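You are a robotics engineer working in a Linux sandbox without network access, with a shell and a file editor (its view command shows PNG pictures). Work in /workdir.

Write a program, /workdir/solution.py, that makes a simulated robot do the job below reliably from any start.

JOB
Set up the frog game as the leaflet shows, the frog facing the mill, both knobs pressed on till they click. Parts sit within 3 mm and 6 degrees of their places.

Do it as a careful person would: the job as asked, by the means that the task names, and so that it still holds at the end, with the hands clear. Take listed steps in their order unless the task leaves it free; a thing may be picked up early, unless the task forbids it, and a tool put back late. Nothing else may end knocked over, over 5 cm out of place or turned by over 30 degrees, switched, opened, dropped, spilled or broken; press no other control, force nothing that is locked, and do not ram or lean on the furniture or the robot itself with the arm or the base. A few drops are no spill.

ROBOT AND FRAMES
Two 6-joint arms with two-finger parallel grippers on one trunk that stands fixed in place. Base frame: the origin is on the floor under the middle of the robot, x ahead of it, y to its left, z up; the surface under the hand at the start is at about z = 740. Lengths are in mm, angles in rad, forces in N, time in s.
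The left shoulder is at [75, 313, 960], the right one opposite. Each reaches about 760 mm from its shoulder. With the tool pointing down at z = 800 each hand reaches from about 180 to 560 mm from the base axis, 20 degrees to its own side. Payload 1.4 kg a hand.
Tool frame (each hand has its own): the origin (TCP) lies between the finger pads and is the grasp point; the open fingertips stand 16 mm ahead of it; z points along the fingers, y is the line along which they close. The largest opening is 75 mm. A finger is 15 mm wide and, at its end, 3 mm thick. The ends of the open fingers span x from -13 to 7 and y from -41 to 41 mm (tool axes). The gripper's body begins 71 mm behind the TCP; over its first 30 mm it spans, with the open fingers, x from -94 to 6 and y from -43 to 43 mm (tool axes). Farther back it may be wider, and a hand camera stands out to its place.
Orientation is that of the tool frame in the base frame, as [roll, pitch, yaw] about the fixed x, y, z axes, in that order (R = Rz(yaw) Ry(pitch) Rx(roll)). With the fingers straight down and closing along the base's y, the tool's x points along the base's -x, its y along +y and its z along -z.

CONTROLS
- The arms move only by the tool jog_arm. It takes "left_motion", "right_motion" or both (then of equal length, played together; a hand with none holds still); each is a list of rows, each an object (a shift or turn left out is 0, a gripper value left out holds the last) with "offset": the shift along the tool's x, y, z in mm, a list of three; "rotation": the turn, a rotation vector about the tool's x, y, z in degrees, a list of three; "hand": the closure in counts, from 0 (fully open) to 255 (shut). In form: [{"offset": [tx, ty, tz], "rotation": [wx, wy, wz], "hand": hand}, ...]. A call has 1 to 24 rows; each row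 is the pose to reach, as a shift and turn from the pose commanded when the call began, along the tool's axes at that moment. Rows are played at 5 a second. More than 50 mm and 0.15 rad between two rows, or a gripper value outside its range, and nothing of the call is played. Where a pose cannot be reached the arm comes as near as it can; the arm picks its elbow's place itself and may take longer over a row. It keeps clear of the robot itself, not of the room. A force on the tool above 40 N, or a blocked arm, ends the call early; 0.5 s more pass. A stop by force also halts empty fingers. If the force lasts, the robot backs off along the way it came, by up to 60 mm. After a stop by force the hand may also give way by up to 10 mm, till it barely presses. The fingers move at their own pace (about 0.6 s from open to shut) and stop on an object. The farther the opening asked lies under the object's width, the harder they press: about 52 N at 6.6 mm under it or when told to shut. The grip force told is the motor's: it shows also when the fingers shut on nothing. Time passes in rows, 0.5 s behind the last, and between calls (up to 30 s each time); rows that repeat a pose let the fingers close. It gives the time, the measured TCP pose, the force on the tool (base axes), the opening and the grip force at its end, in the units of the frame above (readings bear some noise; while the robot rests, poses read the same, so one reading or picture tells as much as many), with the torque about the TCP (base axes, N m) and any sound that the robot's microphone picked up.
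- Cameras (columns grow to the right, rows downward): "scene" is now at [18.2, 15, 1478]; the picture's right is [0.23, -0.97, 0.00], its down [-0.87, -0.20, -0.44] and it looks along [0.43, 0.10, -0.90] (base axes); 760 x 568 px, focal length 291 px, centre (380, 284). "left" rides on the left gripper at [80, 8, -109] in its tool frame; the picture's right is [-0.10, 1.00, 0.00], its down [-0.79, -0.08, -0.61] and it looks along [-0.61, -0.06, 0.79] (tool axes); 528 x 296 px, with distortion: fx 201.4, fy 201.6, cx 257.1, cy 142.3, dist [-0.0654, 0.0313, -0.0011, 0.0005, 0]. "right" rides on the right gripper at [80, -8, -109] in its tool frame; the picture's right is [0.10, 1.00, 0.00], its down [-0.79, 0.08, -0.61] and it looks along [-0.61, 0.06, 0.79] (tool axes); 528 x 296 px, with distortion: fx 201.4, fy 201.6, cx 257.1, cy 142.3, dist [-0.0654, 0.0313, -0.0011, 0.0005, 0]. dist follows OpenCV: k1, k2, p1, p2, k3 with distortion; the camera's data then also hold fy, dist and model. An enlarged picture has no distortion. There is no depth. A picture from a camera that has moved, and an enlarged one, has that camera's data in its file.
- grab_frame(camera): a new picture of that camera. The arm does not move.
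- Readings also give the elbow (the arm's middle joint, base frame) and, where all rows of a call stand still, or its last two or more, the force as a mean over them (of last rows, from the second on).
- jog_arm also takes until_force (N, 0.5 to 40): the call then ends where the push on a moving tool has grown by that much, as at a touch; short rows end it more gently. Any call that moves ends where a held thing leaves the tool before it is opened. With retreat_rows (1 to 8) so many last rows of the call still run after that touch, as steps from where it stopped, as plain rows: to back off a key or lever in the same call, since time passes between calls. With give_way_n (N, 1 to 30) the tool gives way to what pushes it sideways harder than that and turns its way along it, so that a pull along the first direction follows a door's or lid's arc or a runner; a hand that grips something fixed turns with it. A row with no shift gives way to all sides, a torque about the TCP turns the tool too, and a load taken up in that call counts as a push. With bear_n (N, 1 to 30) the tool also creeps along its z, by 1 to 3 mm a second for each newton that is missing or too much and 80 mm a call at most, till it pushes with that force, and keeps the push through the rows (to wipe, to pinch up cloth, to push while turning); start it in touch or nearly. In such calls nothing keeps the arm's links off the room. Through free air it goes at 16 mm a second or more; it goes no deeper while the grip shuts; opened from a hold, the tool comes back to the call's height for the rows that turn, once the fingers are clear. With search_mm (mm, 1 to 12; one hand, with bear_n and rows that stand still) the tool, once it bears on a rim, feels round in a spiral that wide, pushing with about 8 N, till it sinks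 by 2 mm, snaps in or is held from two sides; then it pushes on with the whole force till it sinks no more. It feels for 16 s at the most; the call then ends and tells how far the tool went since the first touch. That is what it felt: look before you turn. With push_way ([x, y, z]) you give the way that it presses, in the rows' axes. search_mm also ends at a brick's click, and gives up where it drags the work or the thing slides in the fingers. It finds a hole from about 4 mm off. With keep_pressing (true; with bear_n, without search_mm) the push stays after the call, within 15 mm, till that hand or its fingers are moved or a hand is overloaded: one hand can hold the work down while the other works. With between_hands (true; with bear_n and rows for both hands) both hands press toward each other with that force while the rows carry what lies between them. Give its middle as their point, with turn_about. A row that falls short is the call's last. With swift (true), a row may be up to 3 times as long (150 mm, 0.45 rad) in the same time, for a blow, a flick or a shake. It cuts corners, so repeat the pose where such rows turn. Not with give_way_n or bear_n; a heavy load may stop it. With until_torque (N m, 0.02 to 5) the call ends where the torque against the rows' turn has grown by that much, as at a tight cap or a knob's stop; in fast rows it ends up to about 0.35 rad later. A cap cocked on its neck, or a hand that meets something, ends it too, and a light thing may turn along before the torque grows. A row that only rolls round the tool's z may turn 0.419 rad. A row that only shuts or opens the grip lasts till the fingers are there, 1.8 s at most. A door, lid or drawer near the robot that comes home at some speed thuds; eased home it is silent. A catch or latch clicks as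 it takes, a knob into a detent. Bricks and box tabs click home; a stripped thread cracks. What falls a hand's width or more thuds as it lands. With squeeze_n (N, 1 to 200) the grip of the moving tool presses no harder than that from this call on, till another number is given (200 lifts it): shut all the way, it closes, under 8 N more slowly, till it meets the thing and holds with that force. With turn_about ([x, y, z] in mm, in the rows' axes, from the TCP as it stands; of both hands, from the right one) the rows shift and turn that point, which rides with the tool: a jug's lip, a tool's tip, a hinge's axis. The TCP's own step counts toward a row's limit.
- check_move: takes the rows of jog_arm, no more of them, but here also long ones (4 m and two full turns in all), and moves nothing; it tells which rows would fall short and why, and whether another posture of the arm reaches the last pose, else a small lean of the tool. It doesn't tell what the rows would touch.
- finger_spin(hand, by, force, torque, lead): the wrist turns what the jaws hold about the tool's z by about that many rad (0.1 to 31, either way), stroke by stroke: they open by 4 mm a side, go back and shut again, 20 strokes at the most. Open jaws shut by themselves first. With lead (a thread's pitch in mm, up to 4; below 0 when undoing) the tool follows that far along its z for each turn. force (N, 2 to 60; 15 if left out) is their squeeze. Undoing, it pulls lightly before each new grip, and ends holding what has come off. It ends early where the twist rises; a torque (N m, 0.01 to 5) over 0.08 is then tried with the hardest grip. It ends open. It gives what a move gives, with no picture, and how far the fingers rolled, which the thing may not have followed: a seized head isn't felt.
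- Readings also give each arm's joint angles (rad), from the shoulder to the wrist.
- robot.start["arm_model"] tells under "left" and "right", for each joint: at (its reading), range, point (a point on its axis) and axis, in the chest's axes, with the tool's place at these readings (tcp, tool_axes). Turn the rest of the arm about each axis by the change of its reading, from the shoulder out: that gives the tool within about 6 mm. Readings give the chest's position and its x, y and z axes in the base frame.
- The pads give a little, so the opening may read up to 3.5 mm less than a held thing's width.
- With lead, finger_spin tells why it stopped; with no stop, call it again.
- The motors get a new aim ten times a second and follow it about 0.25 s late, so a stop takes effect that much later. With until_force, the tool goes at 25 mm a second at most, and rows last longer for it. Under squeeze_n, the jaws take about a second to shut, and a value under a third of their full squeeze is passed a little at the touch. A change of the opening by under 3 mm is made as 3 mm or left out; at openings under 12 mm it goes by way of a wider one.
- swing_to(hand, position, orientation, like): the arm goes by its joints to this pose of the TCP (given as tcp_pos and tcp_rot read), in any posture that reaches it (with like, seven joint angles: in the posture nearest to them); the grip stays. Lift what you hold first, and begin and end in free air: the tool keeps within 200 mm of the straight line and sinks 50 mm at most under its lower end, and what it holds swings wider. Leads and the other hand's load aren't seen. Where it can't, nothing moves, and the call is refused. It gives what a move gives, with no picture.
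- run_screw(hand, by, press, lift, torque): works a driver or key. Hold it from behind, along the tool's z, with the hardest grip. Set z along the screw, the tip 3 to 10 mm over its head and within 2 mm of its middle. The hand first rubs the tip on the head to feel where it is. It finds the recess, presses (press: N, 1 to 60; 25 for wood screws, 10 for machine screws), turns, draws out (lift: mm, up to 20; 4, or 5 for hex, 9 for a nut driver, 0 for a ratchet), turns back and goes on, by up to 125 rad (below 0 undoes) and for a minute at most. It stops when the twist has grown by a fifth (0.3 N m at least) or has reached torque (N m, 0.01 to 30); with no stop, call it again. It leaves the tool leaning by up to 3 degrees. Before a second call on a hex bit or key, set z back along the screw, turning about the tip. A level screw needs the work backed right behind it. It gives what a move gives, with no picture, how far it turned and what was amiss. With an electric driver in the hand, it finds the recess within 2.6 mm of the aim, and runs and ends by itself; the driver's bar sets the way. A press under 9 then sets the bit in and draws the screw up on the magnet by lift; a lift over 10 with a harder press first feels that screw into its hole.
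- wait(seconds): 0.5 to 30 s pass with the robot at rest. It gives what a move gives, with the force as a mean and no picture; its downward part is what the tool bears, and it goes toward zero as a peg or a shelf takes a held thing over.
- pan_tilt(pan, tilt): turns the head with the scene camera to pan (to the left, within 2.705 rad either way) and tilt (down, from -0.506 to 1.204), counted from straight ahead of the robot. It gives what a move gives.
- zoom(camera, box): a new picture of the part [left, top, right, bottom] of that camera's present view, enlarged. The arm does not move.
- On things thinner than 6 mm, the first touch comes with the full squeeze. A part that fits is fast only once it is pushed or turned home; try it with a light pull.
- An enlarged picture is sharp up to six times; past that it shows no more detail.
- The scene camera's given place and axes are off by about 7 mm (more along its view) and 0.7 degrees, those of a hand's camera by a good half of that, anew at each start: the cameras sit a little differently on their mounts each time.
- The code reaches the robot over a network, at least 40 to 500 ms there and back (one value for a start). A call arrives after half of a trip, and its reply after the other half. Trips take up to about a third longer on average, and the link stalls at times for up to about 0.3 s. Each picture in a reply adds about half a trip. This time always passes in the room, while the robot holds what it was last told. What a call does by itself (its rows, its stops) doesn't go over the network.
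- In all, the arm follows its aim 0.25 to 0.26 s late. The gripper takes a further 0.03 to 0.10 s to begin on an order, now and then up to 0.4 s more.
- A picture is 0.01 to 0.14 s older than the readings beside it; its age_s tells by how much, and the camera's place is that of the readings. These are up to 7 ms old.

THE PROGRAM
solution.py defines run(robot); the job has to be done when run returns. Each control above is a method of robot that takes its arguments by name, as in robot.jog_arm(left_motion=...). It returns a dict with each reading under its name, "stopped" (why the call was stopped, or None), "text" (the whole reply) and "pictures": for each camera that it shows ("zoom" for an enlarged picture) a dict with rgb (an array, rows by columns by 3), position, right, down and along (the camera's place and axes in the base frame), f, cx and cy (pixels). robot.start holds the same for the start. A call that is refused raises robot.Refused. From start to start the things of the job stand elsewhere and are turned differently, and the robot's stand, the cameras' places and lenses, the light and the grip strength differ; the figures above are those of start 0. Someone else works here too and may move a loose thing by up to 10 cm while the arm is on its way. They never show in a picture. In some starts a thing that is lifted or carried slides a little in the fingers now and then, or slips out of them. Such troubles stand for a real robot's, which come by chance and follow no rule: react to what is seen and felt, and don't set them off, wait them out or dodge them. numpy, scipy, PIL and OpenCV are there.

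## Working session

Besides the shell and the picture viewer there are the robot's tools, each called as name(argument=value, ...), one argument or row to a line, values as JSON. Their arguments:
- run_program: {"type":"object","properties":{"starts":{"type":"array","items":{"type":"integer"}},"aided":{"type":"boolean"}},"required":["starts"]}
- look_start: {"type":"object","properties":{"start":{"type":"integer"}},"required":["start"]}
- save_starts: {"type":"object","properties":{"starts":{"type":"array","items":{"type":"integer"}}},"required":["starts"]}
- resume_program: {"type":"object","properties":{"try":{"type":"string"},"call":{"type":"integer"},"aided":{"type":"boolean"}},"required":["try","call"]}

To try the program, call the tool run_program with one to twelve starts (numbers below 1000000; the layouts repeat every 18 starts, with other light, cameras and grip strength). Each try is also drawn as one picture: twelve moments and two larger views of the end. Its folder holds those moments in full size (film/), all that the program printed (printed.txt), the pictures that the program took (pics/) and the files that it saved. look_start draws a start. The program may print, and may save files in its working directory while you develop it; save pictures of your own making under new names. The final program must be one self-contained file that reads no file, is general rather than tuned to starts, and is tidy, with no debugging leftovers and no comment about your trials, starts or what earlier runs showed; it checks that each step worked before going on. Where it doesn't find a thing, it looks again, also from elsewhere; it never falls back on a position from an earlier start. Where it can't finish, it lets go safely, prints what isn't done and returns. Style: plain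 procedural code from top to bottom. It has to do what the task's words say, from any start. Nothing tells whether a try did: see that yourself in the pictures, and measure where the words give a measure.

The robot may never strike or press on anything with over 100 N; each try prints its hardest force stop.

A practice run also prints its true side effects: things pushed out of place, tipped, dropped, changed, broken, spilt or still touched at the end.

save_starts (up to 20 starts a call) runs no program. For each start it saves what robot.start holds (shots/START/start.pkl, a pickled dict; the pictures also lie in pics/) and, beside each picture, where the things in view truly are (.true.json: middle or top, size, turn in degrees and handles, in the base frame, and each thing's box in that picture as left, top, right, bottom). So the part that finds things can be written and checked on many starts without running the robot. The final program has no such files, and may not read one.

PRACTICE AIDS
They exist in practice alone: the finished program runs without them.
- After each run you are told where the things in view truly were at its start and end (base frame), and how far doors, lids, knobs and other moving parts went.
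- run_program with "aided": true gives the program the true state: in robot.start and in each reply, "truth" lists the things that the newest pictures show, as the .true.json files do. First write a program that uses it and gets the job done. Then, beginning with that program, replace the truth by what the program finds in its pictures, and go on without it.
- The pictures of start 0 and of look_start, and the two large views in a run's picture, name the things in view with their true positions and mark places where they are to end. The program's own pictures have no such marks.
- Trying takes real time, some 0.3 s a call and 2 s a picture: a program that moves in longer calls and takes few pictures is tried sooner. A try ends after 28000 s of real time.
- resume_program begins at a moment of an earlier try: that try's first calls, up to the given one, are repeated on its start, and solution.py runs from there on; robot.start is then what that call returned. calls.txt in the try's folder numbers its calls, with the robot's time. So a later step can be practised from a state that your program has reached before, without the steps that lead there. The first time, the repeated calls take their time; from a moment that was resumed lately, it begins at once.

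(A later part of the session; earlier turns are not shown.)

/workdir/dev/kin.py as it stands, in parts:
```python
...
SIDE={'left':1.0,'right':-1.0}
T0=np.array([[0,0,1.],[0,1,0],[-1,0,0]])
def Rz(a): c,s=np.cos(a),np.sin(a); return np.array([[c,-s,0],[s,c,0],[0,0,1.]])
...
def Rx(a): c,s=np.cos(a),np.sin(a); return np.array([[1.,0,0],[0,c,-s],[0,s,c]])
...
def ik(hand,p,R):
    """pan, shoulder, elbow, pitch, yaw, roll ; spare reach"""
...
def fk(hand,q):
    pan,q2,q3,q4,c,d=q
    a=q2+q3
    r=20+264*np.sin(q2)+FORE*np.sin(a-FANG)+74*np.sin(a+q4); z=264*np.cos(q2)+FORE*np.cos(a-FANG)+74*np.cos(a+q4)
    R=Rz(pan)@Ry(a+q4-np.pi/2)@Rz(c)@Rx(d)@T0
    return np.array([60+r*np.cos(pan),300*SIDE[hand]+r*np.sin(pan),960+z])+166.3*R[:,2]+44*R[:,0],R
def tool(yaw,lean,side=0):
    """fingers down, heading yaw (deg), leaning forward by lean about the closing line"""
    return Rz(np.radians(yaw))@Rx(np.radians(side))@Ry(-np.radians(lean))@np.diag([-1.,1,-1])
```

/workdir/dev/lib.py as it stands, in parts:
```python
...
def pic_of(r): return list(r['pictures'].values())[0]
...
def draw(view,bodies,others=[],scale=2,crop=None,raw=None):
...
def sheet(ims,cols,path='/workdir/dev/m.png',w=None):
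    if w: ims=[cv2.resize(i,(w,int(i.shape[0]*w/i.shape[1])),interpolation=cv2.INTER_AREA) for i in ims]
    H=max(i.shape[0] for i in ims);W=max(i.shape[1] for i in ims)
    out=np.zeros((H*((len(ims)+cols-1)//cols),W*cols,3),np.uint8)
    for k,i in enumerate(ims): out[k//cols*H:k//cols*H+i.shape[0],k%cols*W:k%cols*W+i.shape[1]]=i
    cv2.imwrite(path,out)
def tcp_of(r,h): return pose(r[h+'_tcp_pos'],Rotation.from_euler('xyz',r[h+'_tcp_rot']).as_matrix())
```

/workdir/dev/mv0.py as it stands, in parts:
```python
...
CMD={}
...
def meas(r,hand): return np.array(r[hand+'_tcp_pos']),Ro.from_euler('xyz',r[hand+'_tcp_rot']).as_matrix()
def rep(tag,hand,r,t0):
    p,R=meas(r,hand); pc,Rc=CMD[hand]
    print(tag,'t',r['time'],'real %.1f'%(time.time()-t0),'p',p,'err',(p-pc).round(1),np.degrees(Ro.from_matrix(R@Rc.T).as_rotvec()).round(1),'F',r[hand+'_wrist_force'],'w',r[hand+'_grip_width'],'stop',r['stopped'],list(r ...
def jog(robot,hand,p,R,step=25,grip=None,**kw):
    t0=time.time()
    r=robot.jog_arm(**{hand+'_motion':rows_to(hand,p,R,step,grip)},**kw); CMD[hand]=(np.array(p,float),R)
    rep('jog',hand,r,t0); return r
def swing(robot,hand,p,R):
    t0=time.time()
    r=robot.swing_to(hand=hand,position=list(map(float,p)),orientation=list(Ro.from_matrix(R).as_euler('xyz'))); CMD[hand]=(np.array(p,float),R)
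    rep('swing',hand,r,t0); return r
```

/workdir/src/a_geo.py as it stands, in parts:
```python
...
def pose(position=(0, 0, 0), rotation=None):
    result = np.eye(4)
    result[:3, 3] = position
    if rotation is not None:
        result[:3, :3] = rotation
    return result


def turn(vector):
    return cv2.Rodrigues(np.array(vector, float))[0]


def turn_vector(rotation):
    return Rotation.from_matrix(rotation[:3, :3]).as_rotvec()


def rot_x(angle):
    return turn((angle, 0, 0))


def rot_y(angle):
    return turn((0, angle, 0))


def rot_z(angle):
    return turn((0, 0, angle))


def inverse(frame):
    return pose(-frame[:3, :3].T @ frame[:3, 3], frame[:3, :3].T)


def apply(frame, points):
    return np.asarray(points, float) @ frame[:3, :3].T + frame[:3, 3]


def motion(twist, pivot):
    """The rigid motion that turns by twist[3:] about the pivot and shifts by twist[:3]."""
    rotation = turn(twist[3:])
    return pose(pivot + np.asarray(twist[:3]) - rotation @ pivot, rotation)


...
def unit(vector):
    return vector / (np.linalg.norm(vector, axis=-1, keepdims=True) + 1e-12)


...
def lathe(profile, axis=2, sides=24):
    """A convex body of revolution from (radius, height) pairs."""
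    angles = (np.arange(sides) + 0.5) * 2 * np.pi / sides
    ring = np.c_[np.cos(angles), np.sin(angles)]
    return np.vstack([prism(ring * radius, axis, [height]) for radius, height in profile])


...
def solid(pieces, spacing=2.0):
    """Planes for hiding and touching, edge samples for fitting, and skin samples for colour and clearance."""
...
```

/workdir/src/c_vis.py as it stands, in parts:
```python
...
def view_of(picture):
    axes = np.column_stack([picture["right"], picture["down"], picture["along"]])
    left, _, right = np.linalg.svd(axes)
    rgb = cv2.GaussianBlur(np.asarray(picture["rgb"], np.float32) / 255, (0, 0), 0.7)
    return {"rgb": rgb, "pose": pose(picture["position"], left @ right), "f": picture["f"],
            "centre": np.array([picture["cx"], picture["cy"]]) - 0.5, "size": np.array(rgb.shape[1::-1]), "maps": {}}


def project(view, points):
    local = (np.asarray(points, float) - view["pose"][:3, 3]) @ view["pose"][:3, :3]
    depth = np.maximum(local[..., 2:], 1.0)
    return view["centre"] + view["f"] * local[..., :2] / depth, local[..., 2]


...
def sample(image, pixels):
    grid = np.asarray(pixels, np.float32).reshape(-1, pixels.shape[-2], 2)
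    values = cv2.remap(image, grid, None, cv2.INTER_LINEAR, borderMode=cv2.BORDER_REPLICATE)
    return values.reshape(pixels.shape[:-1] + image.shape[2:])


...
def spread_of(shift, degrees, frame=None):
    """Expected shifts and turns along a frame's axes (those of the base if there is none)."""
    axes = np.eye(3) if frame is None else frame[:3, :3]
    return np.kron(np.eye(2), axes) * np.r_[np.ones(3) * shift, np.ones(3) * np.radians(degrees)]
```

```bash
cd /workdir/dev
cat > e3.py <<'EOF'
from lib import *
import kin
for s in (1,2,3):
    st,S,D=pickle.load(open(f'/workdir/runs/006_start{s}/data.pkl','rb'))
    for hh in ('left','right'):
        E=[];prev=None
        for h,r,z,cmd in D:
            if h!=hh: continue
            X=tcp_of(r,h); qm=kin.ik(h,X[:3,3],X[:3,:3])[0]; qc=kin.ik(h,*cmd)[0]
            if prev is not None:
                Rm=prev[1]@turn(turn_vector(prev[1].T@cmd[1])*.93); qp=kin.ik(h,prev[0]+(cmd[0]-prev[0])*.93,Rm)[0]
                E.append(np.r_[(qm-qc)*1000,(qc-qp)*1000])
            prev=cmd
        E=np.array(E); sg=np.sign(E[:,6:])
        print(s,hh,'lag',(E[:,:6]*sg).mean(0),'sd',(E[:,:6]*sg).std(0),'mean',E[:,:6].mean(0))
        if s==1 and hh=='left': print(np.round(E[:14]).astype(int))
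EOF
python3 e3.py
```

```text
1 left lag [-0.34 -5.37 -6.42 -6.64 -4.58 -5.03] sd [1.89 4.88 8.73 6.53 2.48 2.82] mean [-0.06 -4.12  5.23 -3.6  -0.26 -1.51]
[[   3  -14   20  -15   -7    9  -15   89 -154  116    8  -83]
 [   4    8   -7    8   -3   -3   29   -7   13  -10  -38   64]
 [   2   -1    7   -7    3   -5   32   49  -82   50  -12   46]
 [  -1    2    3  -14    6  -10    2  -53   44   11  -11   21]
 [   0  -12   15  -11   -4    6  -21   28  -28   24   15   -7]
 [  -2   -5    8   -2    8   -7   10   24  -30  -18  -31    3]
 [   1    1   -8    0   -4    7   14   14  -19   37   21  -51]
 [   0    1   -8    3   -4    7  -47   28  -37   16   14  -79]
 [  -1  -10    8   -9   -3    2   -9   37  -45   41   42  -51]
 [   0   -5    2   -3    2   -3   33   12  -25   17  -38   27]
 [  -1    1   -5   11   -6   -7  -24   -5   25  -55   34   37]
 [   2   -4    8   -9    2   -4   27   10   -9   35  -51   12]
 [  -1   -8    9    2    5    1   -4   12  -13   -5  -14  -50]
 [   1    3   -1    2   -2   -8   -9  -32   46  -24   17   56]]
1 right lag [-1.13 -3.15 -2.96 -4.68 -4.37 -4.95] sd [2.56 3.98 6.05 5.84 3.29 3.1 ] mean [-0.25 -0.66  0.52 -1.06 -0.18  0.35]
2 left lag [ 0.47 -3.67 -3.53 -3.84 -4.81 -5.43] sd [2.17 3.15 6.57 5.21 2.6  3.31] mean [ 0.27 -2.77  2.78 -1.08 -0.69 -0.17]
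2 right lag [-0.65 -2.6  -2.13 -4.09 -3.8  -5.52] sd [2.21 4.14 6.2  4.79 2.8  2.57] mean [ 0.6   0.48 -0.88 -0.71 -0.5   0.81]
3 left lag [-0.65 -5.56 -7.12 -6.78 -5.23 -6.48] sd [1.95 5.21 8.09 5.52 2.14 3.52] mean [-0.66 -4.24  6.79 -4.45 -0.55 -0.93]
3 right lag [-0.53 -2.6  -2.49 -5.39 -4.   -5.31] sd [2.78 3.84 7.48 5.48 3.68 2.87] mean [ 1.11 -0.94  2.84 -3.49 -0.58  1.66]
```

```bash
cd /workdir; cat dev/kin.py dev/mv0.py > solution.py; cat >> solution.py <<'EOF'
import pickle,sys
def boxof(pic,P,half,asp=.75):
    d=np.array(P)-pic['position']; z=d@pic['along']
    u=pic['cx']+pic['f']*(d@pic['right'])/z; v=pic['cy']+pic['f']*(d@pic['down'])/z
    return [int(u-half),int(v-half*asp),int(u+half),int(v+half*asp)]
def run(robot):
    sys.stdout=open('log.txt','w')
    D=[]; sc=robot.start['pictures']['scene']
    def szoom(tag,P,half=63): D.append(('scene',tag,None,robot.zoom(camera='scene',box=boxof(sc,P,half))))
    szoom('board',(550,-15,774),75)
    parts={'right':[('frog',(649,-259,773)),('mill',(512,-231,763)),('wheel',(401,-246,753)),('bridge',(506,-380,767)),('knob',(409,-313,754))],
           'left':[('tall',(612,429,800)),('short',(496,443,769)),('side',(540,210,784)),('back',(540,310,790))]}
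    for h in parts:
        for n,P in parts[h]: szoom(n,P)
    h='right'
    # fine steps
    P=np.array([480,-60,830.]); R=tool(0,20)
    swing(robot,h,P+[0,0,50],R); r=jog(robot,h,P,R)
    for k in range(3): r=robot.wait(seconds=1); rep('wait',h,r,0)
    for ax in range(3):
        for d in (.5,.5,.5,.5,1,1,-.5,-.5,-.5,-.5,-1,-1):
            P=P+np.eye(3)[ax]*d; r=jog(robot,h,P,R)
    rng=np.random.default_rng(0)
    for k in range(6):
        T=np.array([480,-60,830.])+rng.uniform(-6,6,3); P=T.copy(); print('target',T)
        for it in range(5):
            r=jog(robot,h,P,R); e=T-meas(r,h)[0]; print('   miss',e.round(1)); P=P+e
    # gripper shape
    for g in (0,150):
      for roll in (-36,54,-110):
        R=Rz(np.pi/2)@Rx(np.radians(roll))@T0
        r=swing(robot,h,np.array([421,30,950.]),R)
        r=jog(robot,h,np.array([421,30,950.]),R,grip=g)
        D.append(('grip',roll,r,robot.zoom(camera='scene',box=boxof(sc,(421,-20,950),63))))
    r=swing(robot,h,np.array([470,-40,900.]),tool(0,0))
    for h in parts:
        for g in (0,90,170,235,0):
            r=jog(robot,h,np.array([470,60*SIDE[h],830.]),tool(-20*SIDE[h],5),grip=g) if h in CMD else (swing(robot,h,np.array([470,60,900.]),tool(-20,5)),jog(robot,h,np.array([470,60,830.]),tool(-20,5),grip=g))[1]
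            D.append((h,'fingers',r,robot.zoom(camera=h,box=[132,66,396,214])))
        jog(robot,h,np.array([470,60*SIDE[h],920.]),tool(-20*SIDE[h],5))
        for n,P in parts[h]:
            for yaw in (-75,-35,0,40,80):
                for lean in range(0,50,5):
                    R=tool(yaw,lean); d=R@np.array([-.36,0,.93]); ok=False
                    for dist in range(150,330,10):
                        p=np.array(P)-d*dist-R@[80,0,-109]
                        if p[2]>(835 if h=='right' else 880): break
                    q,sp,mg=ik(h,p,R)
                    if sp>8 and mg>.08: ok=True; break
                if not ok: continue
                try: r=swing(robot,h,p,R)
                except robot.Refused as e: print(e); continue
                z=robot.zoom(camera=h,box=[0,0,528,296]); D.append((h,n+'_wide',r,z))
                if n not in('side','back'): D.append((h,n,r,robot.zoom(camera=h,box=boxof(z['pictures']['zoom'],P,75,.56))))
        swing(robot,h,np.array([260,450*SIDE[h],980]),tool(0,0))
    pickle.dump((robot.start,D),open('data.pkl','wb')); sys.stdout.flush()
EOF
```

```text
(no output)
```

run_program(
  starts=[1],
)

```text
start 1: the program crashed; ended at 78 s after 100 calls; force stops 0; side effects: none; picture: runs/007_start1/film.png
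truly, at the start (base frame, mm): tall post middle [740.0, 301.0, 794.0], turned -92.0 degrees; short post middle [493.0, 390.0, 769.0], turned -63.0 degrees; tall post middle [612.0, 429.0, 794.0], turned -84.0 degrees; short post middle [496.0, 443.0, 769.0], turned -58.0 degrees; back panel middle [540.0, 310.0, 792.0], turned 0.0 degrees; side panel middle [540.0, 260.0, 784.0], turned 0.0 degrees; side panel middle [540.0, 210.0, 784.0], turned 0.0 degrees; cast frog middle [649.0, -259.0, 773.0], turned -64.0 degrees; mill frame middle [512.0, -231.0, 763.0], turned -101.0 degrees; paddle wheel middle [401.0, -246.0, 753.0], turned -55.0 degrees; bridge middle [599.0, -355.0, 767.0], turned -110.0 degrees; bridge middle [506.0, -380.0, 767.0], turned -76.0 degrees; post knob middle [409.0, -313.0, 754.0], turned -106.0 degrees; post knob middle [535.0, -460.0, 754.0], turned -73.0 degrees
truly, at the end (base frame, mm): tall post middle [740.0, 301.0, 794.0], turned -92.0 degrees; short post middle [493.0, 390.0, 769.0], turned -63.0 degrees; tall post middle [612.0, 429.0, 794.0], turned -84.0 degrees; short post middle [496.0, 443.0, 769.0], turned -58.0 degrees; back panel middle [540.0, 310.0, 792.0], turned 0.0 degrees; side panel middle [540.0, 260.0, 784.0], turned 0.0 degrees; side panel middle [540.0, 210.0, 784.0], turned 0.0 degrees; cast frog middle [649.0, -259.0, 773.0], turned -64.0 degrees; mill frame middle [512.0, -231.0, 763.0], turned -101.0 degrees; bridge middle [599.0, -355.0, 767.0], turned -110.0 degrees; post knob middle [409.0, -313.0, 754.0], turned -106.0 degrees; game board middle [550.0, -15.0, 757.0], turned -90.0 degrees
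Traceback (most recent call last):
  File "solution.py", line 89, in run
    r=swing(robot,h,np.array([470,-40,900.]),tool(0,0))
  File "solution.py", line 53, in swing
    r=robot.swing_to(hand=hand,position=list(map(float,p)),orientation=list(Ro.from_matrix(R).as_euler('xyz'))); CMD[hand]=(np.array(p,float),R)
Refused: it found no way there; nothing moved
```

```bash
cd /workdir; d=$(ls -d runs/* | tail -1); echo $d; sed -n 2,41p $d/log.txt | sed 's/ real.* p / /; s/ F .*//' | paste - - | cut -c1-200; grep miss $d/log.txt | paste - - - - - | tr -s ' '
```

```text
runs/007_start1
jog t 4.2 [479.8 -59.3 831.3] err [-0.2  0.7  1.3] [-0.1  0.1  0.3]	wait t 5.8 [479.8 -59.3 831.2] err [-0.2  0.7  1.2] [-0.1  0.1  0.3]
wait t 7.4 [479.8 -59.3 831.2] err [-0.2  0.7  1.2] [-0.1  0.1  0.3]	wait t 9.0 [479.9 -59.4 831.1] err [-0.1  0.6  1.1] [-0.1  0.1  0.3]
jog t 9.8 [479.9 -59.4 831.1] err [-0.6  0.6  1.1] [-0.1  0.1  0.3]	jog t 10.6 [480.5 -59.3 830.8] err [-0.5  0.7  0.8] [-0.1  0.1  0.3]
jog t 11.4 [481.3 -59.8 831. ] err [-0.2  0.2  1. ] [-0.1  0.1  0.2]	jog t 12.2 [482.8 -59.  830.7] err [0.8 1.  0.7] [-0.  -0.1  0.1]
jog t 13.0 [483.9 -59.3 830.8] err [0.9 0.7 0.8] [-0.  -0.1  0. ]	jog t 13.8 [485.1 -59.6 830.7] err [1.1 0.4 0.7] [ 0.1 -0.2  0.1]
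jog t 14.7 [484.9 -59.5 830.8] err [1.4 0.5 0.8] [ 0.1 -0.2  0.1]	jog t 15.5 [482.5 -59.9 829.4] err [-0.5  0.1 -0.6] [-0.1  0.1  0.1]
jog t 16.3 [482.3 -59.6 829.5] err [-0.2  0.4 -0.5] [-0.1  0.1  0.1]	jog t 17.1 [482.3 -59.6 829.5] err [ 0.3  0.4 -0.5] [-0.1  0.1  0.1]
jog t 17.9 [480.6 -60.1 828.6] err [-0.4 -0.1 -1.4] [-0.2  0.3  0.2]	jog t 18.7 [479.2 -60.8 828. ] err [-0.8 -0.8 -2. ] [-0.2  0.4  0.2]
jog t 19.5 [478.9 -60.4 828.1] err [-1.1 -0.9 -1.9] [-0.2  0.4  0.2]	jog t 20.4 [478.8 -60.1 828. ] err [-1.2 -1.1 -2. ] [-0.3  0.4  0.3]
jog t 21.2 [478.6 -59.9 828. ] err [-1.4 -1.4 -2. ] [-0.3  0.4  0.3]	jog t 22.0 [478.5 -58.8 828.4] err [-1.5 -0.8 -1.6] [-0.3  0.4  0.3]
jog t 22.8 [478.4 -58.5 828.6] err [-1.6 -1.5 -1.4] [-0.2  0.4  0.3]	jog t 23.6 [478.6 -57.4 828.9] err [-1.4 -1.4 -1.1] [-0.2  0.3  0.3]
jog t 24.4 [478.6 -57.3 829. ] err [-1.4 -0.8 -1. ] [-0.2  0.3  0.3]	jog t 25.2 [478.6 -57.3 829.1] err [-1.4 -0.3 -0.9] [-0.2  0.3  0.3]
jog t 26.1 [478.8 -57.6 829. ] err [-1.2 -0.1 -1. ] [-0.2  0.3  0.3]	jog t 26.9 [478.8 -58.1 828.9] err [-1.2 -0.1 -1.1] [-0.2  0.3  0.3]
jog t 27.7 [478.9 -59.3 828.8] err [-1.1 -0.3 -1.2] [-0.2  0.3  0.3]	jog t 28.5 [478.6 -60.2 828.2] err [-1.4 -0.2 -1.8] [-0.3  0.4  0.1]
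jog t 29.3 [478.4 -60.2 828.7] err [-1.6 -0.2 -1.8] [-0.2  0.4  0.1]	jog t 30.1 [479.2 -60.3 829. ] err [-0.8 -0.3 -2. ] [-0.2  0.3  0.1]
jog t 30.9 [479.2 -60.3 829. ] err [-0.8 -0.3 -2.5] [-0.2  0.3  0.1]	jog t 31.8 [479.2 -60.1 829.2] err [-0.8 -0.1 -2.8] [-0.2  0.2  0.1]
jog t 32.6 [479.6 -59.9 830.2] err [-0.4  0.1 -2.8] [-0.1  0.2  0.2]	jog t 33.4 [479.2 -59.3 832.1] err [-0.8  0.7 -1.9] [-0.1  0.1  0.2]
jog t 34.2 [479.7 -59.6 832.1] err [-0.3  0.4 -1.4] [-0.1  0.1  0.1]	jog t 35.0 [479.4 -59.2 832. ] err [-0.6  0.8 -1. ] [-0.1  0.1  0.2]
jog t 35.8 [479.4 -59.2 832.1] err [-0.6  0.8 -0.4] [-0.1  0.1  0.2]	jog t 36.6 [479.3 -59.3 832. ] err [-0.7  0.7  0. ] [-0.1  0.1  0.2]
jog t 37.4 [478.6 -60.  831.1] err [-1.4  0.   0.1] [-0.2  0.2  0.1]	jog t 38.2 [478.6 -60.  830.9] err [-1.4  0.   0.9] [-0.2  0.3  0.1]
 miss [ 1.1 -0.3 -2.2]	 miss [0.3 1.1 1.1]	 miss [-1.1 -0.9 -0. ]	 miss [-0.4 -0.6 0.3]	 miss [-0.5 0.2 0.3]
 miss [ 0.8 -0.3 2. ]	 miss [-0.8 -0.7 -0.4]	 miss [0.9 1.2 0.1]	 miss [-0.6 -0.1 -1.5]	 miss [ 0.3 0.1 -0.6]
 miss [ 0.8 -0. -2. ]	 miss [ 0.9 -0.2 -0.1]	 miss [ 0.7 -0. 1.2]	 miss [-1.8 0.1 -0.1]	 miss [-0.1 -0. 0.7]
 miss [ 1.2 -0.4 -1.2]	 miss [ 0.4 -0. 0.4]	 miss [-1. -0.5 -0.2]	 miss [0.6 0.5 1.1]	 miss [-0.8 -0.2 -0.2]
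 miss [-0.6 -1.2 1.6]	 miss [ 0.3 0.1 -0.3]	 miss [ 0.1 0.1 -0.4]	 miss [-0. 0.1 -0.5]	 miss [-0.1 0.1 -0.3]
 miss [-1.1 -0. -1.6]	 miss [0.9 0.1 0.4]	 miss [0.8 0.4 0.4]	 miss [-0.9 -0.2 -0.7]	 miss [1.1 0.3 1.7]
```

```bash
cd /workdir; cat >> dev/mv0.py <<'EOF'
_swing=swing
def swing(robot,hand,p,R):
    if hand not in CMD: return _swing(robot,hand,p,R)
    q0=ik(hand,*CMD[hand])[0]; q1=ik(hand,np.array(p,float),R)[0]
    z0=CMD[hand][0][2]
    n=int(np.ceil(max(np.abs(q1-q0).sum()/0.14,np.linalg.norm(p-CMD[hand][0])/30,1)))
    path=[fk(hand,q0+(q1-q0)*k/n) for k in range(1,n+1)]
    while path:
        p0,R0=CMD[hand]; part,path=path[:24],path[24:]; t0=time.time()
        r=robot.jog_arm(**{hand+'_motion':[{"offset":list(R0.T@(a-p0)),"rotation":list(np.degrees(Ro.from_matrix(R0.T@b).as_rotvec()))} for a,b in part]}); CMD[hand]=part[-1]
    rep('swing',hand,r,t0); return r
EOF
python3 - <<'EOF'
s=open('solution.py').read()
body=s[s.index('import pickle,sys'):]
a=body.index('    # fine steps'); b=body.index('    # gripper shape')
body=body[:a]+"    swing(robot,h,np.array([430,-60,950.]),tool(0,20))\n"+body[b:]
open('solution.py','w').write(open('dev/kin.py').read()+open('dev/mv0.py').read()+body)
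EOF
```

```text
(no output)
```

run_program(
  starts=[1],
)

```text
start 1: the program ran to its end; ended at 223 s after 178 calls; force stops 0; side effects: none; picture: runs/008_start1/film.png
truly, at the start (base frame, mm): tall post middle [740.0, 301.0, 794.0], turned -92.0 degrees; short post middle [493.0, 390.0, 769.0], turned -63.0 degrees; tall post middle [612.0, 429.0, 794.0], turned -84.0 degrees; short post middle [496.0, 443.0, 769.0], turned -58.0 degrees; back panel middle [540.0, 310.0, 792.0], turned 0.0 degrees; side panel middle [540.0, 260.0, 784.0], turned 0.0 degrees; side panel middle [540.0, 210.0, 784.0], turned 0.0 degrees; cast frog middle [649.0, -259.0, 773.0], turned -64.0 degrees; mill frame middle [512.0, -231.0, 763.0], turned -101.0 degrees; paddle wheel middle [401.0, -246.0, 753.0], turned -55.0 degrees; bridge middle [599.0, -355.0, 767.0], turned -110.0 degrees; bridge middle [506.0, -380.0, 767.0], turned -76.0 degrees; post knob middle [409.0, -313.0, 754.0], turned -106.0 degrees; post knob middle [535.0, -460.0, 754.0], turned -73.0 degrees
truly, at the end (base frame, mm): tall post middle [740.0, 301.0, 794.0], turned -92.0 degrees; short post middle [493.0, 390.0, 769.0], turned -63.0 degrees; tall post middle [612.0, 429.0, 794.0], turned -84.0 degrees; short post middle [496.0, 443.0, 769.0], turned -58.0 degrees; back panel middle [540.0, 310.0, 792.0], turned 0.0 degrees; side panel middle [540.0, 260.0, 784.0], turned 0.0 degrees; side panel middle [540.0, 210.0, 784.0], turned 0.0 degrees; cast frog middle [649.0, -259.0, 773.0], turned -64.0 degrees; mill frame middle [512.0, -231.0, 763.0], turned -101.0 degrees; paddle wheel middle [357.0, -216.0, 753.0], turned -55.0 degrees; bridge middle [599.0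, -355.0, 767.0], turned -110.0 degrees; bridge middle [506.0, -380.0, 767.0], turned -76.0 degrees; post knob middle [409.0, -313.0, 754.0], turned -106.0 degrees; post knob middle [535.0, -460.0, 754.0], turned -73.0 degrees
```

```bash
cd /workdir/dev; cat > g0.py <<'EOF'
from lib import *
st,D=pickle.load(open('/workdir/runs/008_start1/data.pkl','rb'))
print([(i,d[0][0],d[1]) for i,d in enumerate(D) if 'wide' not in str(d[1])])
sheet([pic_of(d[3])['rgb'][...,::-1] for d in D if d[0]=='grip'],3,w=560)
EOF
python3 g0.py
```

```text
[(0, 's', 'board'), (1, 's', 'frog'), (2, 's', 'mill'), (3, 's', 'wheel'), (4, 's', 'bridge'), (5, 's', 'knob'), (6, 's', 'tall'), (7, 's', 'short'), (8, 's', 'side'), (9, 's', 'back'), (10, 'g', -36), (11, 'g', 54), (12, 'g', -110), (13, 'g', -36), (14, 'g', 54), (15, 'g', -110), (16, 'r', 'fingers'), (17, 'r', 'fingers'), (18, 'r', 'fingers'), (19, 'r', 'fingers'), (20, 'r', 'fingers'), (22, 'r', 'frog'), (24, 'r', 'frog'), (26, 'r', 'frog'), (28, 'r', 'mill'), (30, 'r', 'mill'), (32, 'r', 'mill'), (34, 'r', 'mill'), (36, 'r', 'mill'), (38, 'r', 'wheel'), (40, 'r', 'wheel'), (42, 'r', 'wheel'), (44, 'r', 'wheel'), (46, 'r', 'wheel'), (48, 'r', 'bridge'), (50, 'r', 'bridge'), (52, 'r', 'bridge'), (54, 'r', 'bridge'), (56, 'r', 'bridge'), (58, 'r', 'knob'), (60, 'r', 'knob'), (62, 'r', 'knob'), (64, 'r', 'knob'), (66, 'r', 'knob'), (67, 'l', 'fingers'), (68, 'l', 'fingers'), (69, 'l', 'fingers'), (70, 'l', 'fingers'), (71, 'l', 'fingers'), (73, 'l', 'tall'), (75, 'l', 'tall'), (77, 'l', 'tall'), (79, 'l', 'short'), (81, 'l', 'short'), (83, 'l', 'short'), (85, 'l', 'short'), (87, 'l', 'short')]
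```

View /workdir/dev/m.png

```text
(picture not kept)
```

```bash
cd /workdir; ls . src dev runs
```

```text
.:
dev
pics
runs
shots
solution.py
src
start0

dev:
b0.py
cal.pkl
e1.py
e2.py
e3.py
g0.py
k0.py
k1.py
kin.py
lib.py
m.png
mont.py
mv0.py
v0.py
v1.py

runs:
002_start1
003_start1
004_start1
005_start1
006_start1
006_start2
006_start3
007_start1
008_start1

src:
a_geo.py
b_parts.py
c_vis.py
```

```bash
cd /workdir; cat > src/d_kin.py <<'EOF'
# ---------------------------------------------------------------- the arms' geometry

SIDES = {"left": 1.0, "right": -1.0}
UPPER_ARM, FOREARM, FOREARM_BEND = 264.0, np.hypot(245, 60), np.arctan2(60, 245)
WRIST_LINK, TOOL_LENGTH, TOOL_OFFSET = 74.0, 166.3, 44.0
JOINT_LOW = np.array([-2.58, -1.535, 0.035, -1.535, -1.535, -2.059])
JOINT_HIGH = np.array([2.58, 2.059, 3.054, 1.535, 1.535, 2.059])
LEVEL_TOOL = np.array([[0, 0, 1.0], [0, 1, 0], [-1, 0, 0]])
# An arm's errors: 6 joint offsets, the flex of 4 joints under gravity, and twists of its foot and of its camera's mount.
ERROR_MEAN = np.r_[np.zeros(6), -0.001, -0.003, -0.004, -0.018, 0, 0, 0, 0, -0.016, 0, np.zeros(6)]
ERROR_SIZE = np.r_[0.008, 0.012, 0.016, 0.035, 0.02, 0.016, 0.0015, 0.002, 0.0025, 0.009,
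                   12, 7, 4, 0.005, 0.006, 0.012, 2.5, 2.5, 2.5, 0.007, 0.007, 0.007]


def shoulder(hand):
    return np.array([60.0, 300.0 * SIDES[hand], 960.0])


def joints_for(hand, tool):
    """Joint angles for a tool pose, and the slack to the nearest limit of reach or joint (about mm)."""
    wrist = tool[:3, 3] - TOOL_LENGTH * tool[:3, 2] - TOOL_OFFSET * tool[:3, 0] - shoulder(hand)
    pan = np.arctan2(wrist[1], wrist[0])
    rest = rot_z(-pan) @ tool[:3, :3] @ LEVEL_TOOL.T
    pitch = np.arctan2(-rest[2, 0], rest[0, 0])
    out = np.hypot(wrist[0], wrist[1]) - 20 - WRIST_LINK * np.cos(pitch)
    up = wrist[2] + WRIST_LINK * np.sin(pitch)
    span = np.hypot(out, up)
    bend = np.arccos(np.clip((span ** 2 - UPPER_ARM ** 2 - FOREARM ** 2) / (2 * UPPER_ARM * FOREARM), -1, 1))
    lift = np.arctan2(out, up) - np.arctan2(FOREARM * np.sin(bend), UPPER_ARM + FOREARM * np.cos(bend))
    elbow = bend + FOREARM_BEND
    joints = np.array([pan, lift, elbow, pitch + np.pi / 2 - lift - elbow,
                       np.arcsin(np.clip(rest[1, 0], -1, 1)), np.arctan2(-rest[1, 2], rest[1, 1])])
    return joints, min(UPPER_ARM + FOREARM - span, 150 * np.minimum(joints - JOINT_LOW, JOINT_HIGH - joints).min())


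def arm_chain(hand, joints):
    """The places of the shoulder, elbow, and both wrist joints, and the tool's pose."""
    pan, lift, elbow, pitch, yaw, roll = joints
    slopes = np.array([np.pi / 2, lift, lift + elbow - FOREARM_BEND, lift + elbow + pitch])
    links = np.c_[np.sin(slopes) * np.cos(pan), np.sin(slopes) * np.sin(pan), np.cos(slopes)]
    points = shoulder(hand) + np.cumsum(links * np.array([[20], [UPPER_ARM], [FOREARM], [WRIST_LINK]]), axis=0)
    axes = rot_z(pan) @ rot_y(slopes[3] - np.pi / 2) @ rot_z(yaw) @ rot_x(roll) @ LEVEL_TOOL
    return points, pose(points[3] + TOOL_LENGTH * axes[:, 2] + TOOL_OFFSET * axes[:, 0], axes)


def joint_rates(hand, joints):
    """The tool's twist for each joint's turn (6 x 6), with the joints' axes and a point on each."""
    points, tool = arm_chain(hand, joints)
    across = rot_z(joints[0])[:, 1]
    axes = np.array([UP, across, across, across, np.cross(unit(points[3] - points[2]), across), tool[:3, 2]])
    on_axes = np.vstack([shoulder(hand), points, points[3]])
    return np.vstack([np.cross(axes, tool[:3, 3] - on_axes).T, axes.T]), axes, on_axes


def gravity_torques(hand, joints):
    """The torque (N m) that holds the arm's weight at the four joints from the shoulder to the wrist."""
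    _, axes, points = joint_rates(hand, joints)
    weights = [(1.4, (points[1] + points[2]) / 2), (1.0, (points[2] + points[3]) / 2),
               (0.45, (points[3] + points[4]) / 2), (1.1, points[4] + 45 * axes[5])]
    return np.array([sum(0.00981 * mass * np.cross(axes[k + 1], place - points[k + 1])[2] for mass, place in weights[k:])
                     for k in range(4)])


def erring(hand, read):
    """A function that gives, for a set of errors, the tool's true pose at this reading."""
    joints = joints_for(hand, read)[0]
    torques = np.r_[0, gravity_torques(hand, joints), 0]
    beyond = inverse(arm_chain(hand, joints)[1]) @ read

    def true_pose(errors):
        tool = arm_chain(hand, joints + errors[:6] + np.r_[0, errors[6:10], 0] * torques)[1]
        return motion(errors[10:16], shoulder(hand)) @ tool @ beyond
    return true_pose


def twist_between(start, end):
    """The twist about the start's origin that takes one pose to the other."""
    return np.r_[end[:3, 3] - start[:3, 3], turn_vector(end[:3, :3] @ start[:3, :3].T)]


def upright_tool(position, yaw, lean):
    """The tool with its closing line level, heading along yaw, its fingers leaning forward from straight down."""
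    return pose(position, rot_z(yaw) @ rot_y(-lean) @ np.diag([-1.0, 1.0, -1.0]))

EOF
cat > dev/cal1.py <<'EOF'
from lib import *
from scipy.optimize import least_squares
B=pose((550,-15,774))
CAMP=np.array([80,0,-109.])
def calib(L,h):
    F=[erring(h,l[0]) for l in L]
    W=[np.linalg.inv(np.linalg.cholesky(l[4]+np.diag([.1,.1,.1,2e-6,2e-6,2e-6]))) for l in L]
    def errs(x): return np.array([twist_between(f(x)@motion(x[16:],CAMP),l[1]) for f,l in zip(F,L)])
    x=least_squares(lambda z:np.r_[np.einsum('nij,nj->ni',W,errs(ERROR_MEAN+z*ERROR_SIZE)).ravel(),z],np.zeros(22),max_nfev=6).x
    E=errs(ERROR_MEAN+x*ERROR_SIZE); print(h,x.round(1).tolist(),np.sqrt((E[:,:3]**2).mean(0)),np.degrees(np.sqrt((E[:,3:]**2).mean(0))))
    return ERROR_MEAN+x*ERROR_SIZE
if __name__=='__main__':
    out=pickle.load(open('cal.pkl','rb'))
    X={k:calib(L,k[1]) for k,L in out.items()}
    pickle.dump(X,open('errs.pkl','wb'))
EOF
cd dev; python3 cal1.py
cat > g1.py <<'EOF'
from lib import *
from cal1 import *
X=pickle.load(open('errs.pkl','rb'))
st,D=pickle.load(open('/workdir/runs/008_start1/data.pkl','rb'))
v=view_of(pic_of(D[0][3])); M,sh,C=fit([(v,[])],[(BOARD,B)],spread_of(7,0.7),v['pose'][:3,3]); SC=inverse(M)
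def sview(i):
    v=view_of(pic_of(D[i][3])); v['pose']=SC@v['pose']; return v
def hview(i):
    h,_,r,z=D[i]; v=view_of(pic_of(z)); x=X[(1,h)]; rd=tcp_of(r,h)
    v['pose']=erring(h,rd)(x)@motion(x[16:],CAMP)@inverse(rd)@v['pose']; return v
def rect(v,frame,au,av,ru,rv,off,S=5,grid=10):
    """orthographic resampling on a plane of the frame; au, av: axis indices"""
    us=np.arange(ru[0],ru[1],1/S); vs=np.arange(rv[1],rv[0],-1/S)
    P=np.zeros((len(vs),len(us),3))+off; P[...,au]=us[None]; P[...,av]=vs[:,None]
    im=(np.clip(sample(v['rgb'],project(v,apply(frame,P))[0]),0,1)**.7*255).astype(np.uint8)[...,::-1].copy()
    ov=im.copy()
    for u in np.arange(np.ceil(ru[0]/grid)*grid,ru[1],grid):
        x=int(round((u-ru[0])*S)); cv2.line(ov,(x,0),(x,im.shape[0]),(255,255,0),1)
    for w in np.arange(np.ceil(rv[0]/grid)*grid,rv[1],grid):
        y=int(round((rv[1]-w)*S)); cv2.line(ov,(0,y),(im.shape[1],y),(255,255,0),1)
    im=cv2.addWeighted(im,.7,ov,.3,0)
    for u in np.arange(np.ceil(ru[0]/grid/2)*grid*2,ru[1],grid*2): cv2.putText(im,'%d'%u,(int((u-ru[0])*S)-8,12),0,.4,(0,0,255))
    for w in np.arange(np.ceil(rv[0]/grid/2)*grid*2,rv[1],grid*2): cv2.putText(im,'%d'%w,(0,int((rv[1]-w)*S)+4),0,.4,(0,0,255))
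    return im
if __name__=='__main__':
    T=lambda i: erring('right',tcp_of(D[i][2],'right'))(X[(1,'right')])
    print([apply(inverse(T(i)),sview(i)['pose'][:3,3]) for i in range(10,16)],[D[i][2]['right_grip_width'] for i in range(10,21)])
    sheet([rect(sview(14),T(14),2,0,(-180,25),(-105,105),-15.5,4),rect(sview(10),T(10),2,1,(-180,25),(-105,105),0,4)],2)
EOF
python3 g1.py
```

```text
right [-0.0, -0.2, -0.5, -0.4, 0.2, -0.0, 0.2, 0.5, -0.1, -1.1, -0.3, -0.1, -0.7, -0.1, 0.1, -0.0, 0.0, 0.5, -0.8, -0.8, 0.2, -0.2] [0.49 0.6  0.39] [0.06 0.1  0.12]
left [0.1, 0.7, -0.9, -1.6, -0.6, 1.9, 0.4, 0.2, 0.0, 0.2, -1.3, 0.0, -0.2, 0.3, -0.8, 0.2, -0.4, 0.6, 0.3, -0.9, -0.5, 0.6] [0.56 0.62 0.46] [0.08 0.07 0.1 ]
right [-0.4, 0.1, -0.1, 0.8, 1.3, 0.5, 0.3, 0.2, -0.0, -0.4, 0.7, -0.2, -0.5, -1.0, -0.2, -0.6, -0.6, 0.6, 1.0, -0.1, 0.3, 0.0] [0.46 0.61 0.44] [0.05 0.08 0.11]
left [0.2, -0.2, -0.6, 0.3, -1.0, 0.6, 0.4, -0.1, 0.1, -0.7, 0.2, 0.0, -0.6, 0.5, 0.6, 0.4, -1.2, -0.5, -0.5, -0.3, -0.2, 0.4] [0.6  0.68 0.44] [0.09 0.09 0.1 ]
right [0.1, -0.1, -0.3, -0.6, -0.6, -1.7, 0.3, 0.6, 0.3, -0.7, -0.4, 0.4, -0.4, -0.4, 0.6, 0.1, 0.9, 0.8, 1.6, -0.7, -0.4, -1.1] [0.52 0.69 0.39] [0.07 0.1  0.14]
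left [0.1, 0.3, -0.7, 0.4, -0.2, -0.3, 0.3, 0.0, -0.1, -0.5, 0.3, 0.1, -0.7, 0.4, -0.6, 0.1, -0.7, 0.1, -0.2, -0.9, -0.3, -0.2] [0.5  0.64 0.5 ] [0.08 0.1  0.13]
[array([-662.9 ,  -12.25,  -26.75]), array([-23.41, 663.2 , -24.45]), array([-168.02, -642.13,  -24.34]), array([-662.67,  -16.73,  -26.8 ]), array([-21.9 , 663.61, -28.11]), array([-167.69, -640.97,  -23.2 ])] [74.9, 74.9, 74.9, 31.0, 31.0, 31.0, 74.6, 48.5, 24.8, 5.3, 74.9]
```

View /workdir/dev/m.png

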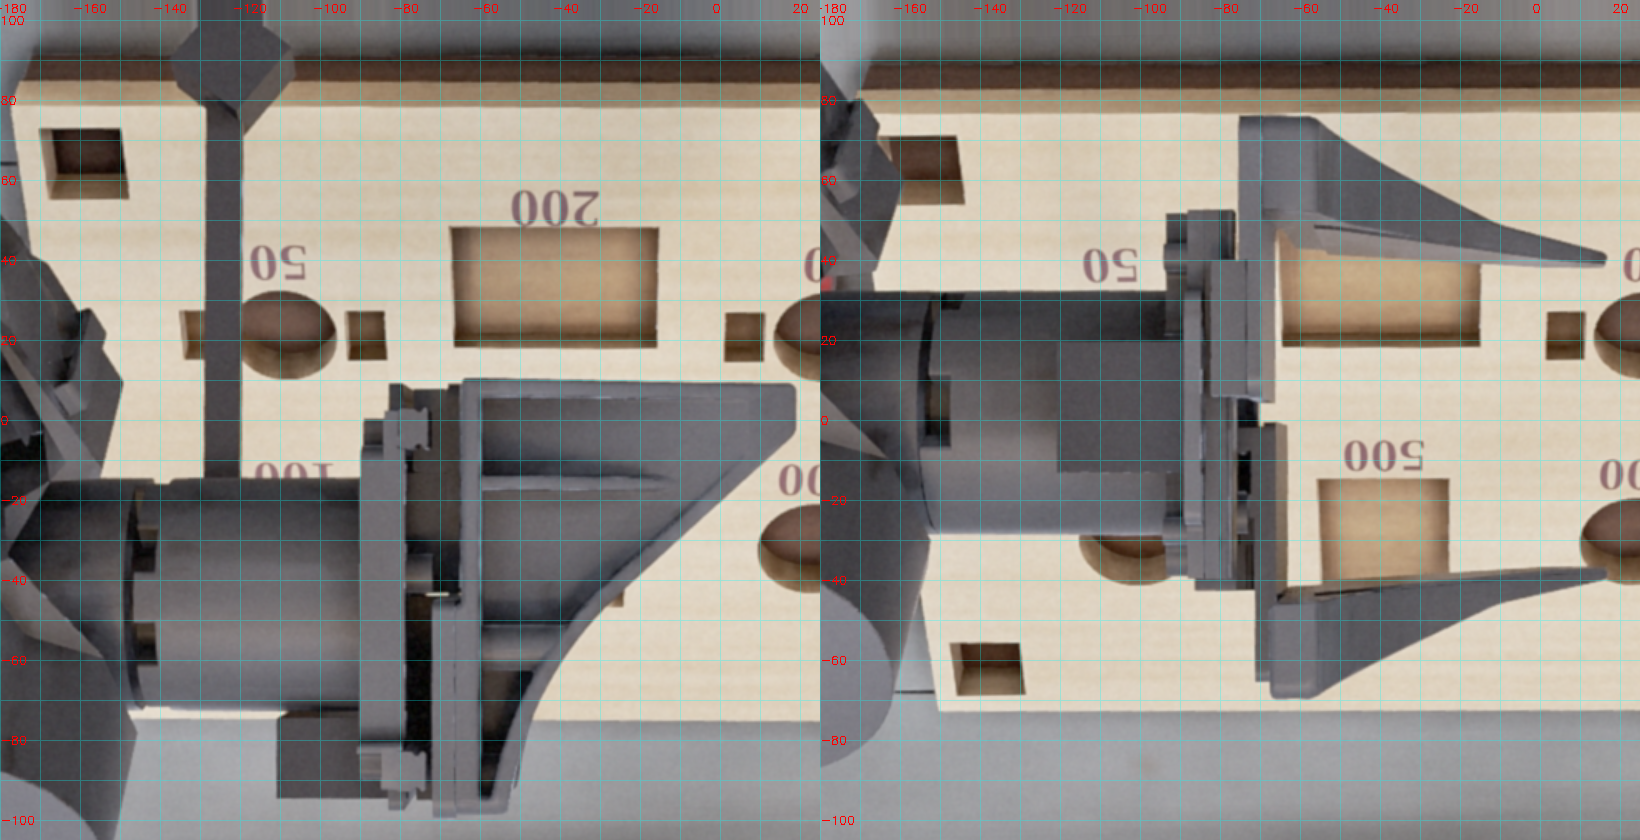

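```bash
cd /workdir
cat >> src/d_kin.py <<'EOF'

def finger_shape(side):
    """A finger in the tool's axes with the jaws shut; each cut is (z, back x, inner y, outer y)."""
    cuts = [(16, -3.5, 0, 3), (-10, -27, 0.9, 8), (-36, -50, 1.8, 17.5), (-55, -90, 2.5, 24.5), (-70, -92, 3, 25)]
    slices = [box((back, 7), (side * inner, side * outer), [z]) for z, back, inner, outer in cuts]
    return dict(solid([np.vstack(pair) for pair in zip(slices, slices[1:])], 1.5), colour="dark")


FINGERS = {side: finger_shape(side) for side in (1, -1)}
HAND_BODY = solid([box((-96, 8), (-45, 45), (-94, -68)), lathe([(30, -94), (30, -170)], sides=8) + (-TOOL_OFFSET, 0, 0),
                   box((-94, -70), (-16, 16), (-114, -94))], 4)
HAND_CAMERAS = {hand: solid([box((-20, 80), (4 * side, 12 * side), (-130, -120)),
                             apply(pose((88, 8 * side, -121), rot_y(-0.66)), box((-12, 12), (-13, 13), (-12, 12)))], 2.5)
                for hand, side in SIDES.items()}
LENS = np.array([80.0, 0.0, -109.0])


def fingers_at(tool, opening):
    return [(shape, tool @ pose((0, side * opening / 2, 0))) for side, shape in FINGERS.items()]

EOF
cd dev; cat > g2.py <<'EOF'
from g1 import *
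ims=[]
for i in (16,18,67,69):
    h,_,r,z=D[i]; v=hview(i); T=erring(h,tcp_of(r,h))(X[(1,h)])
    ims.append(draw(v,fingers_at(T,r[h+'_grip_width']),scale=1.5))
sheet(ims,2)
EOF
python3 g2.py
```

```text
(no output)
```

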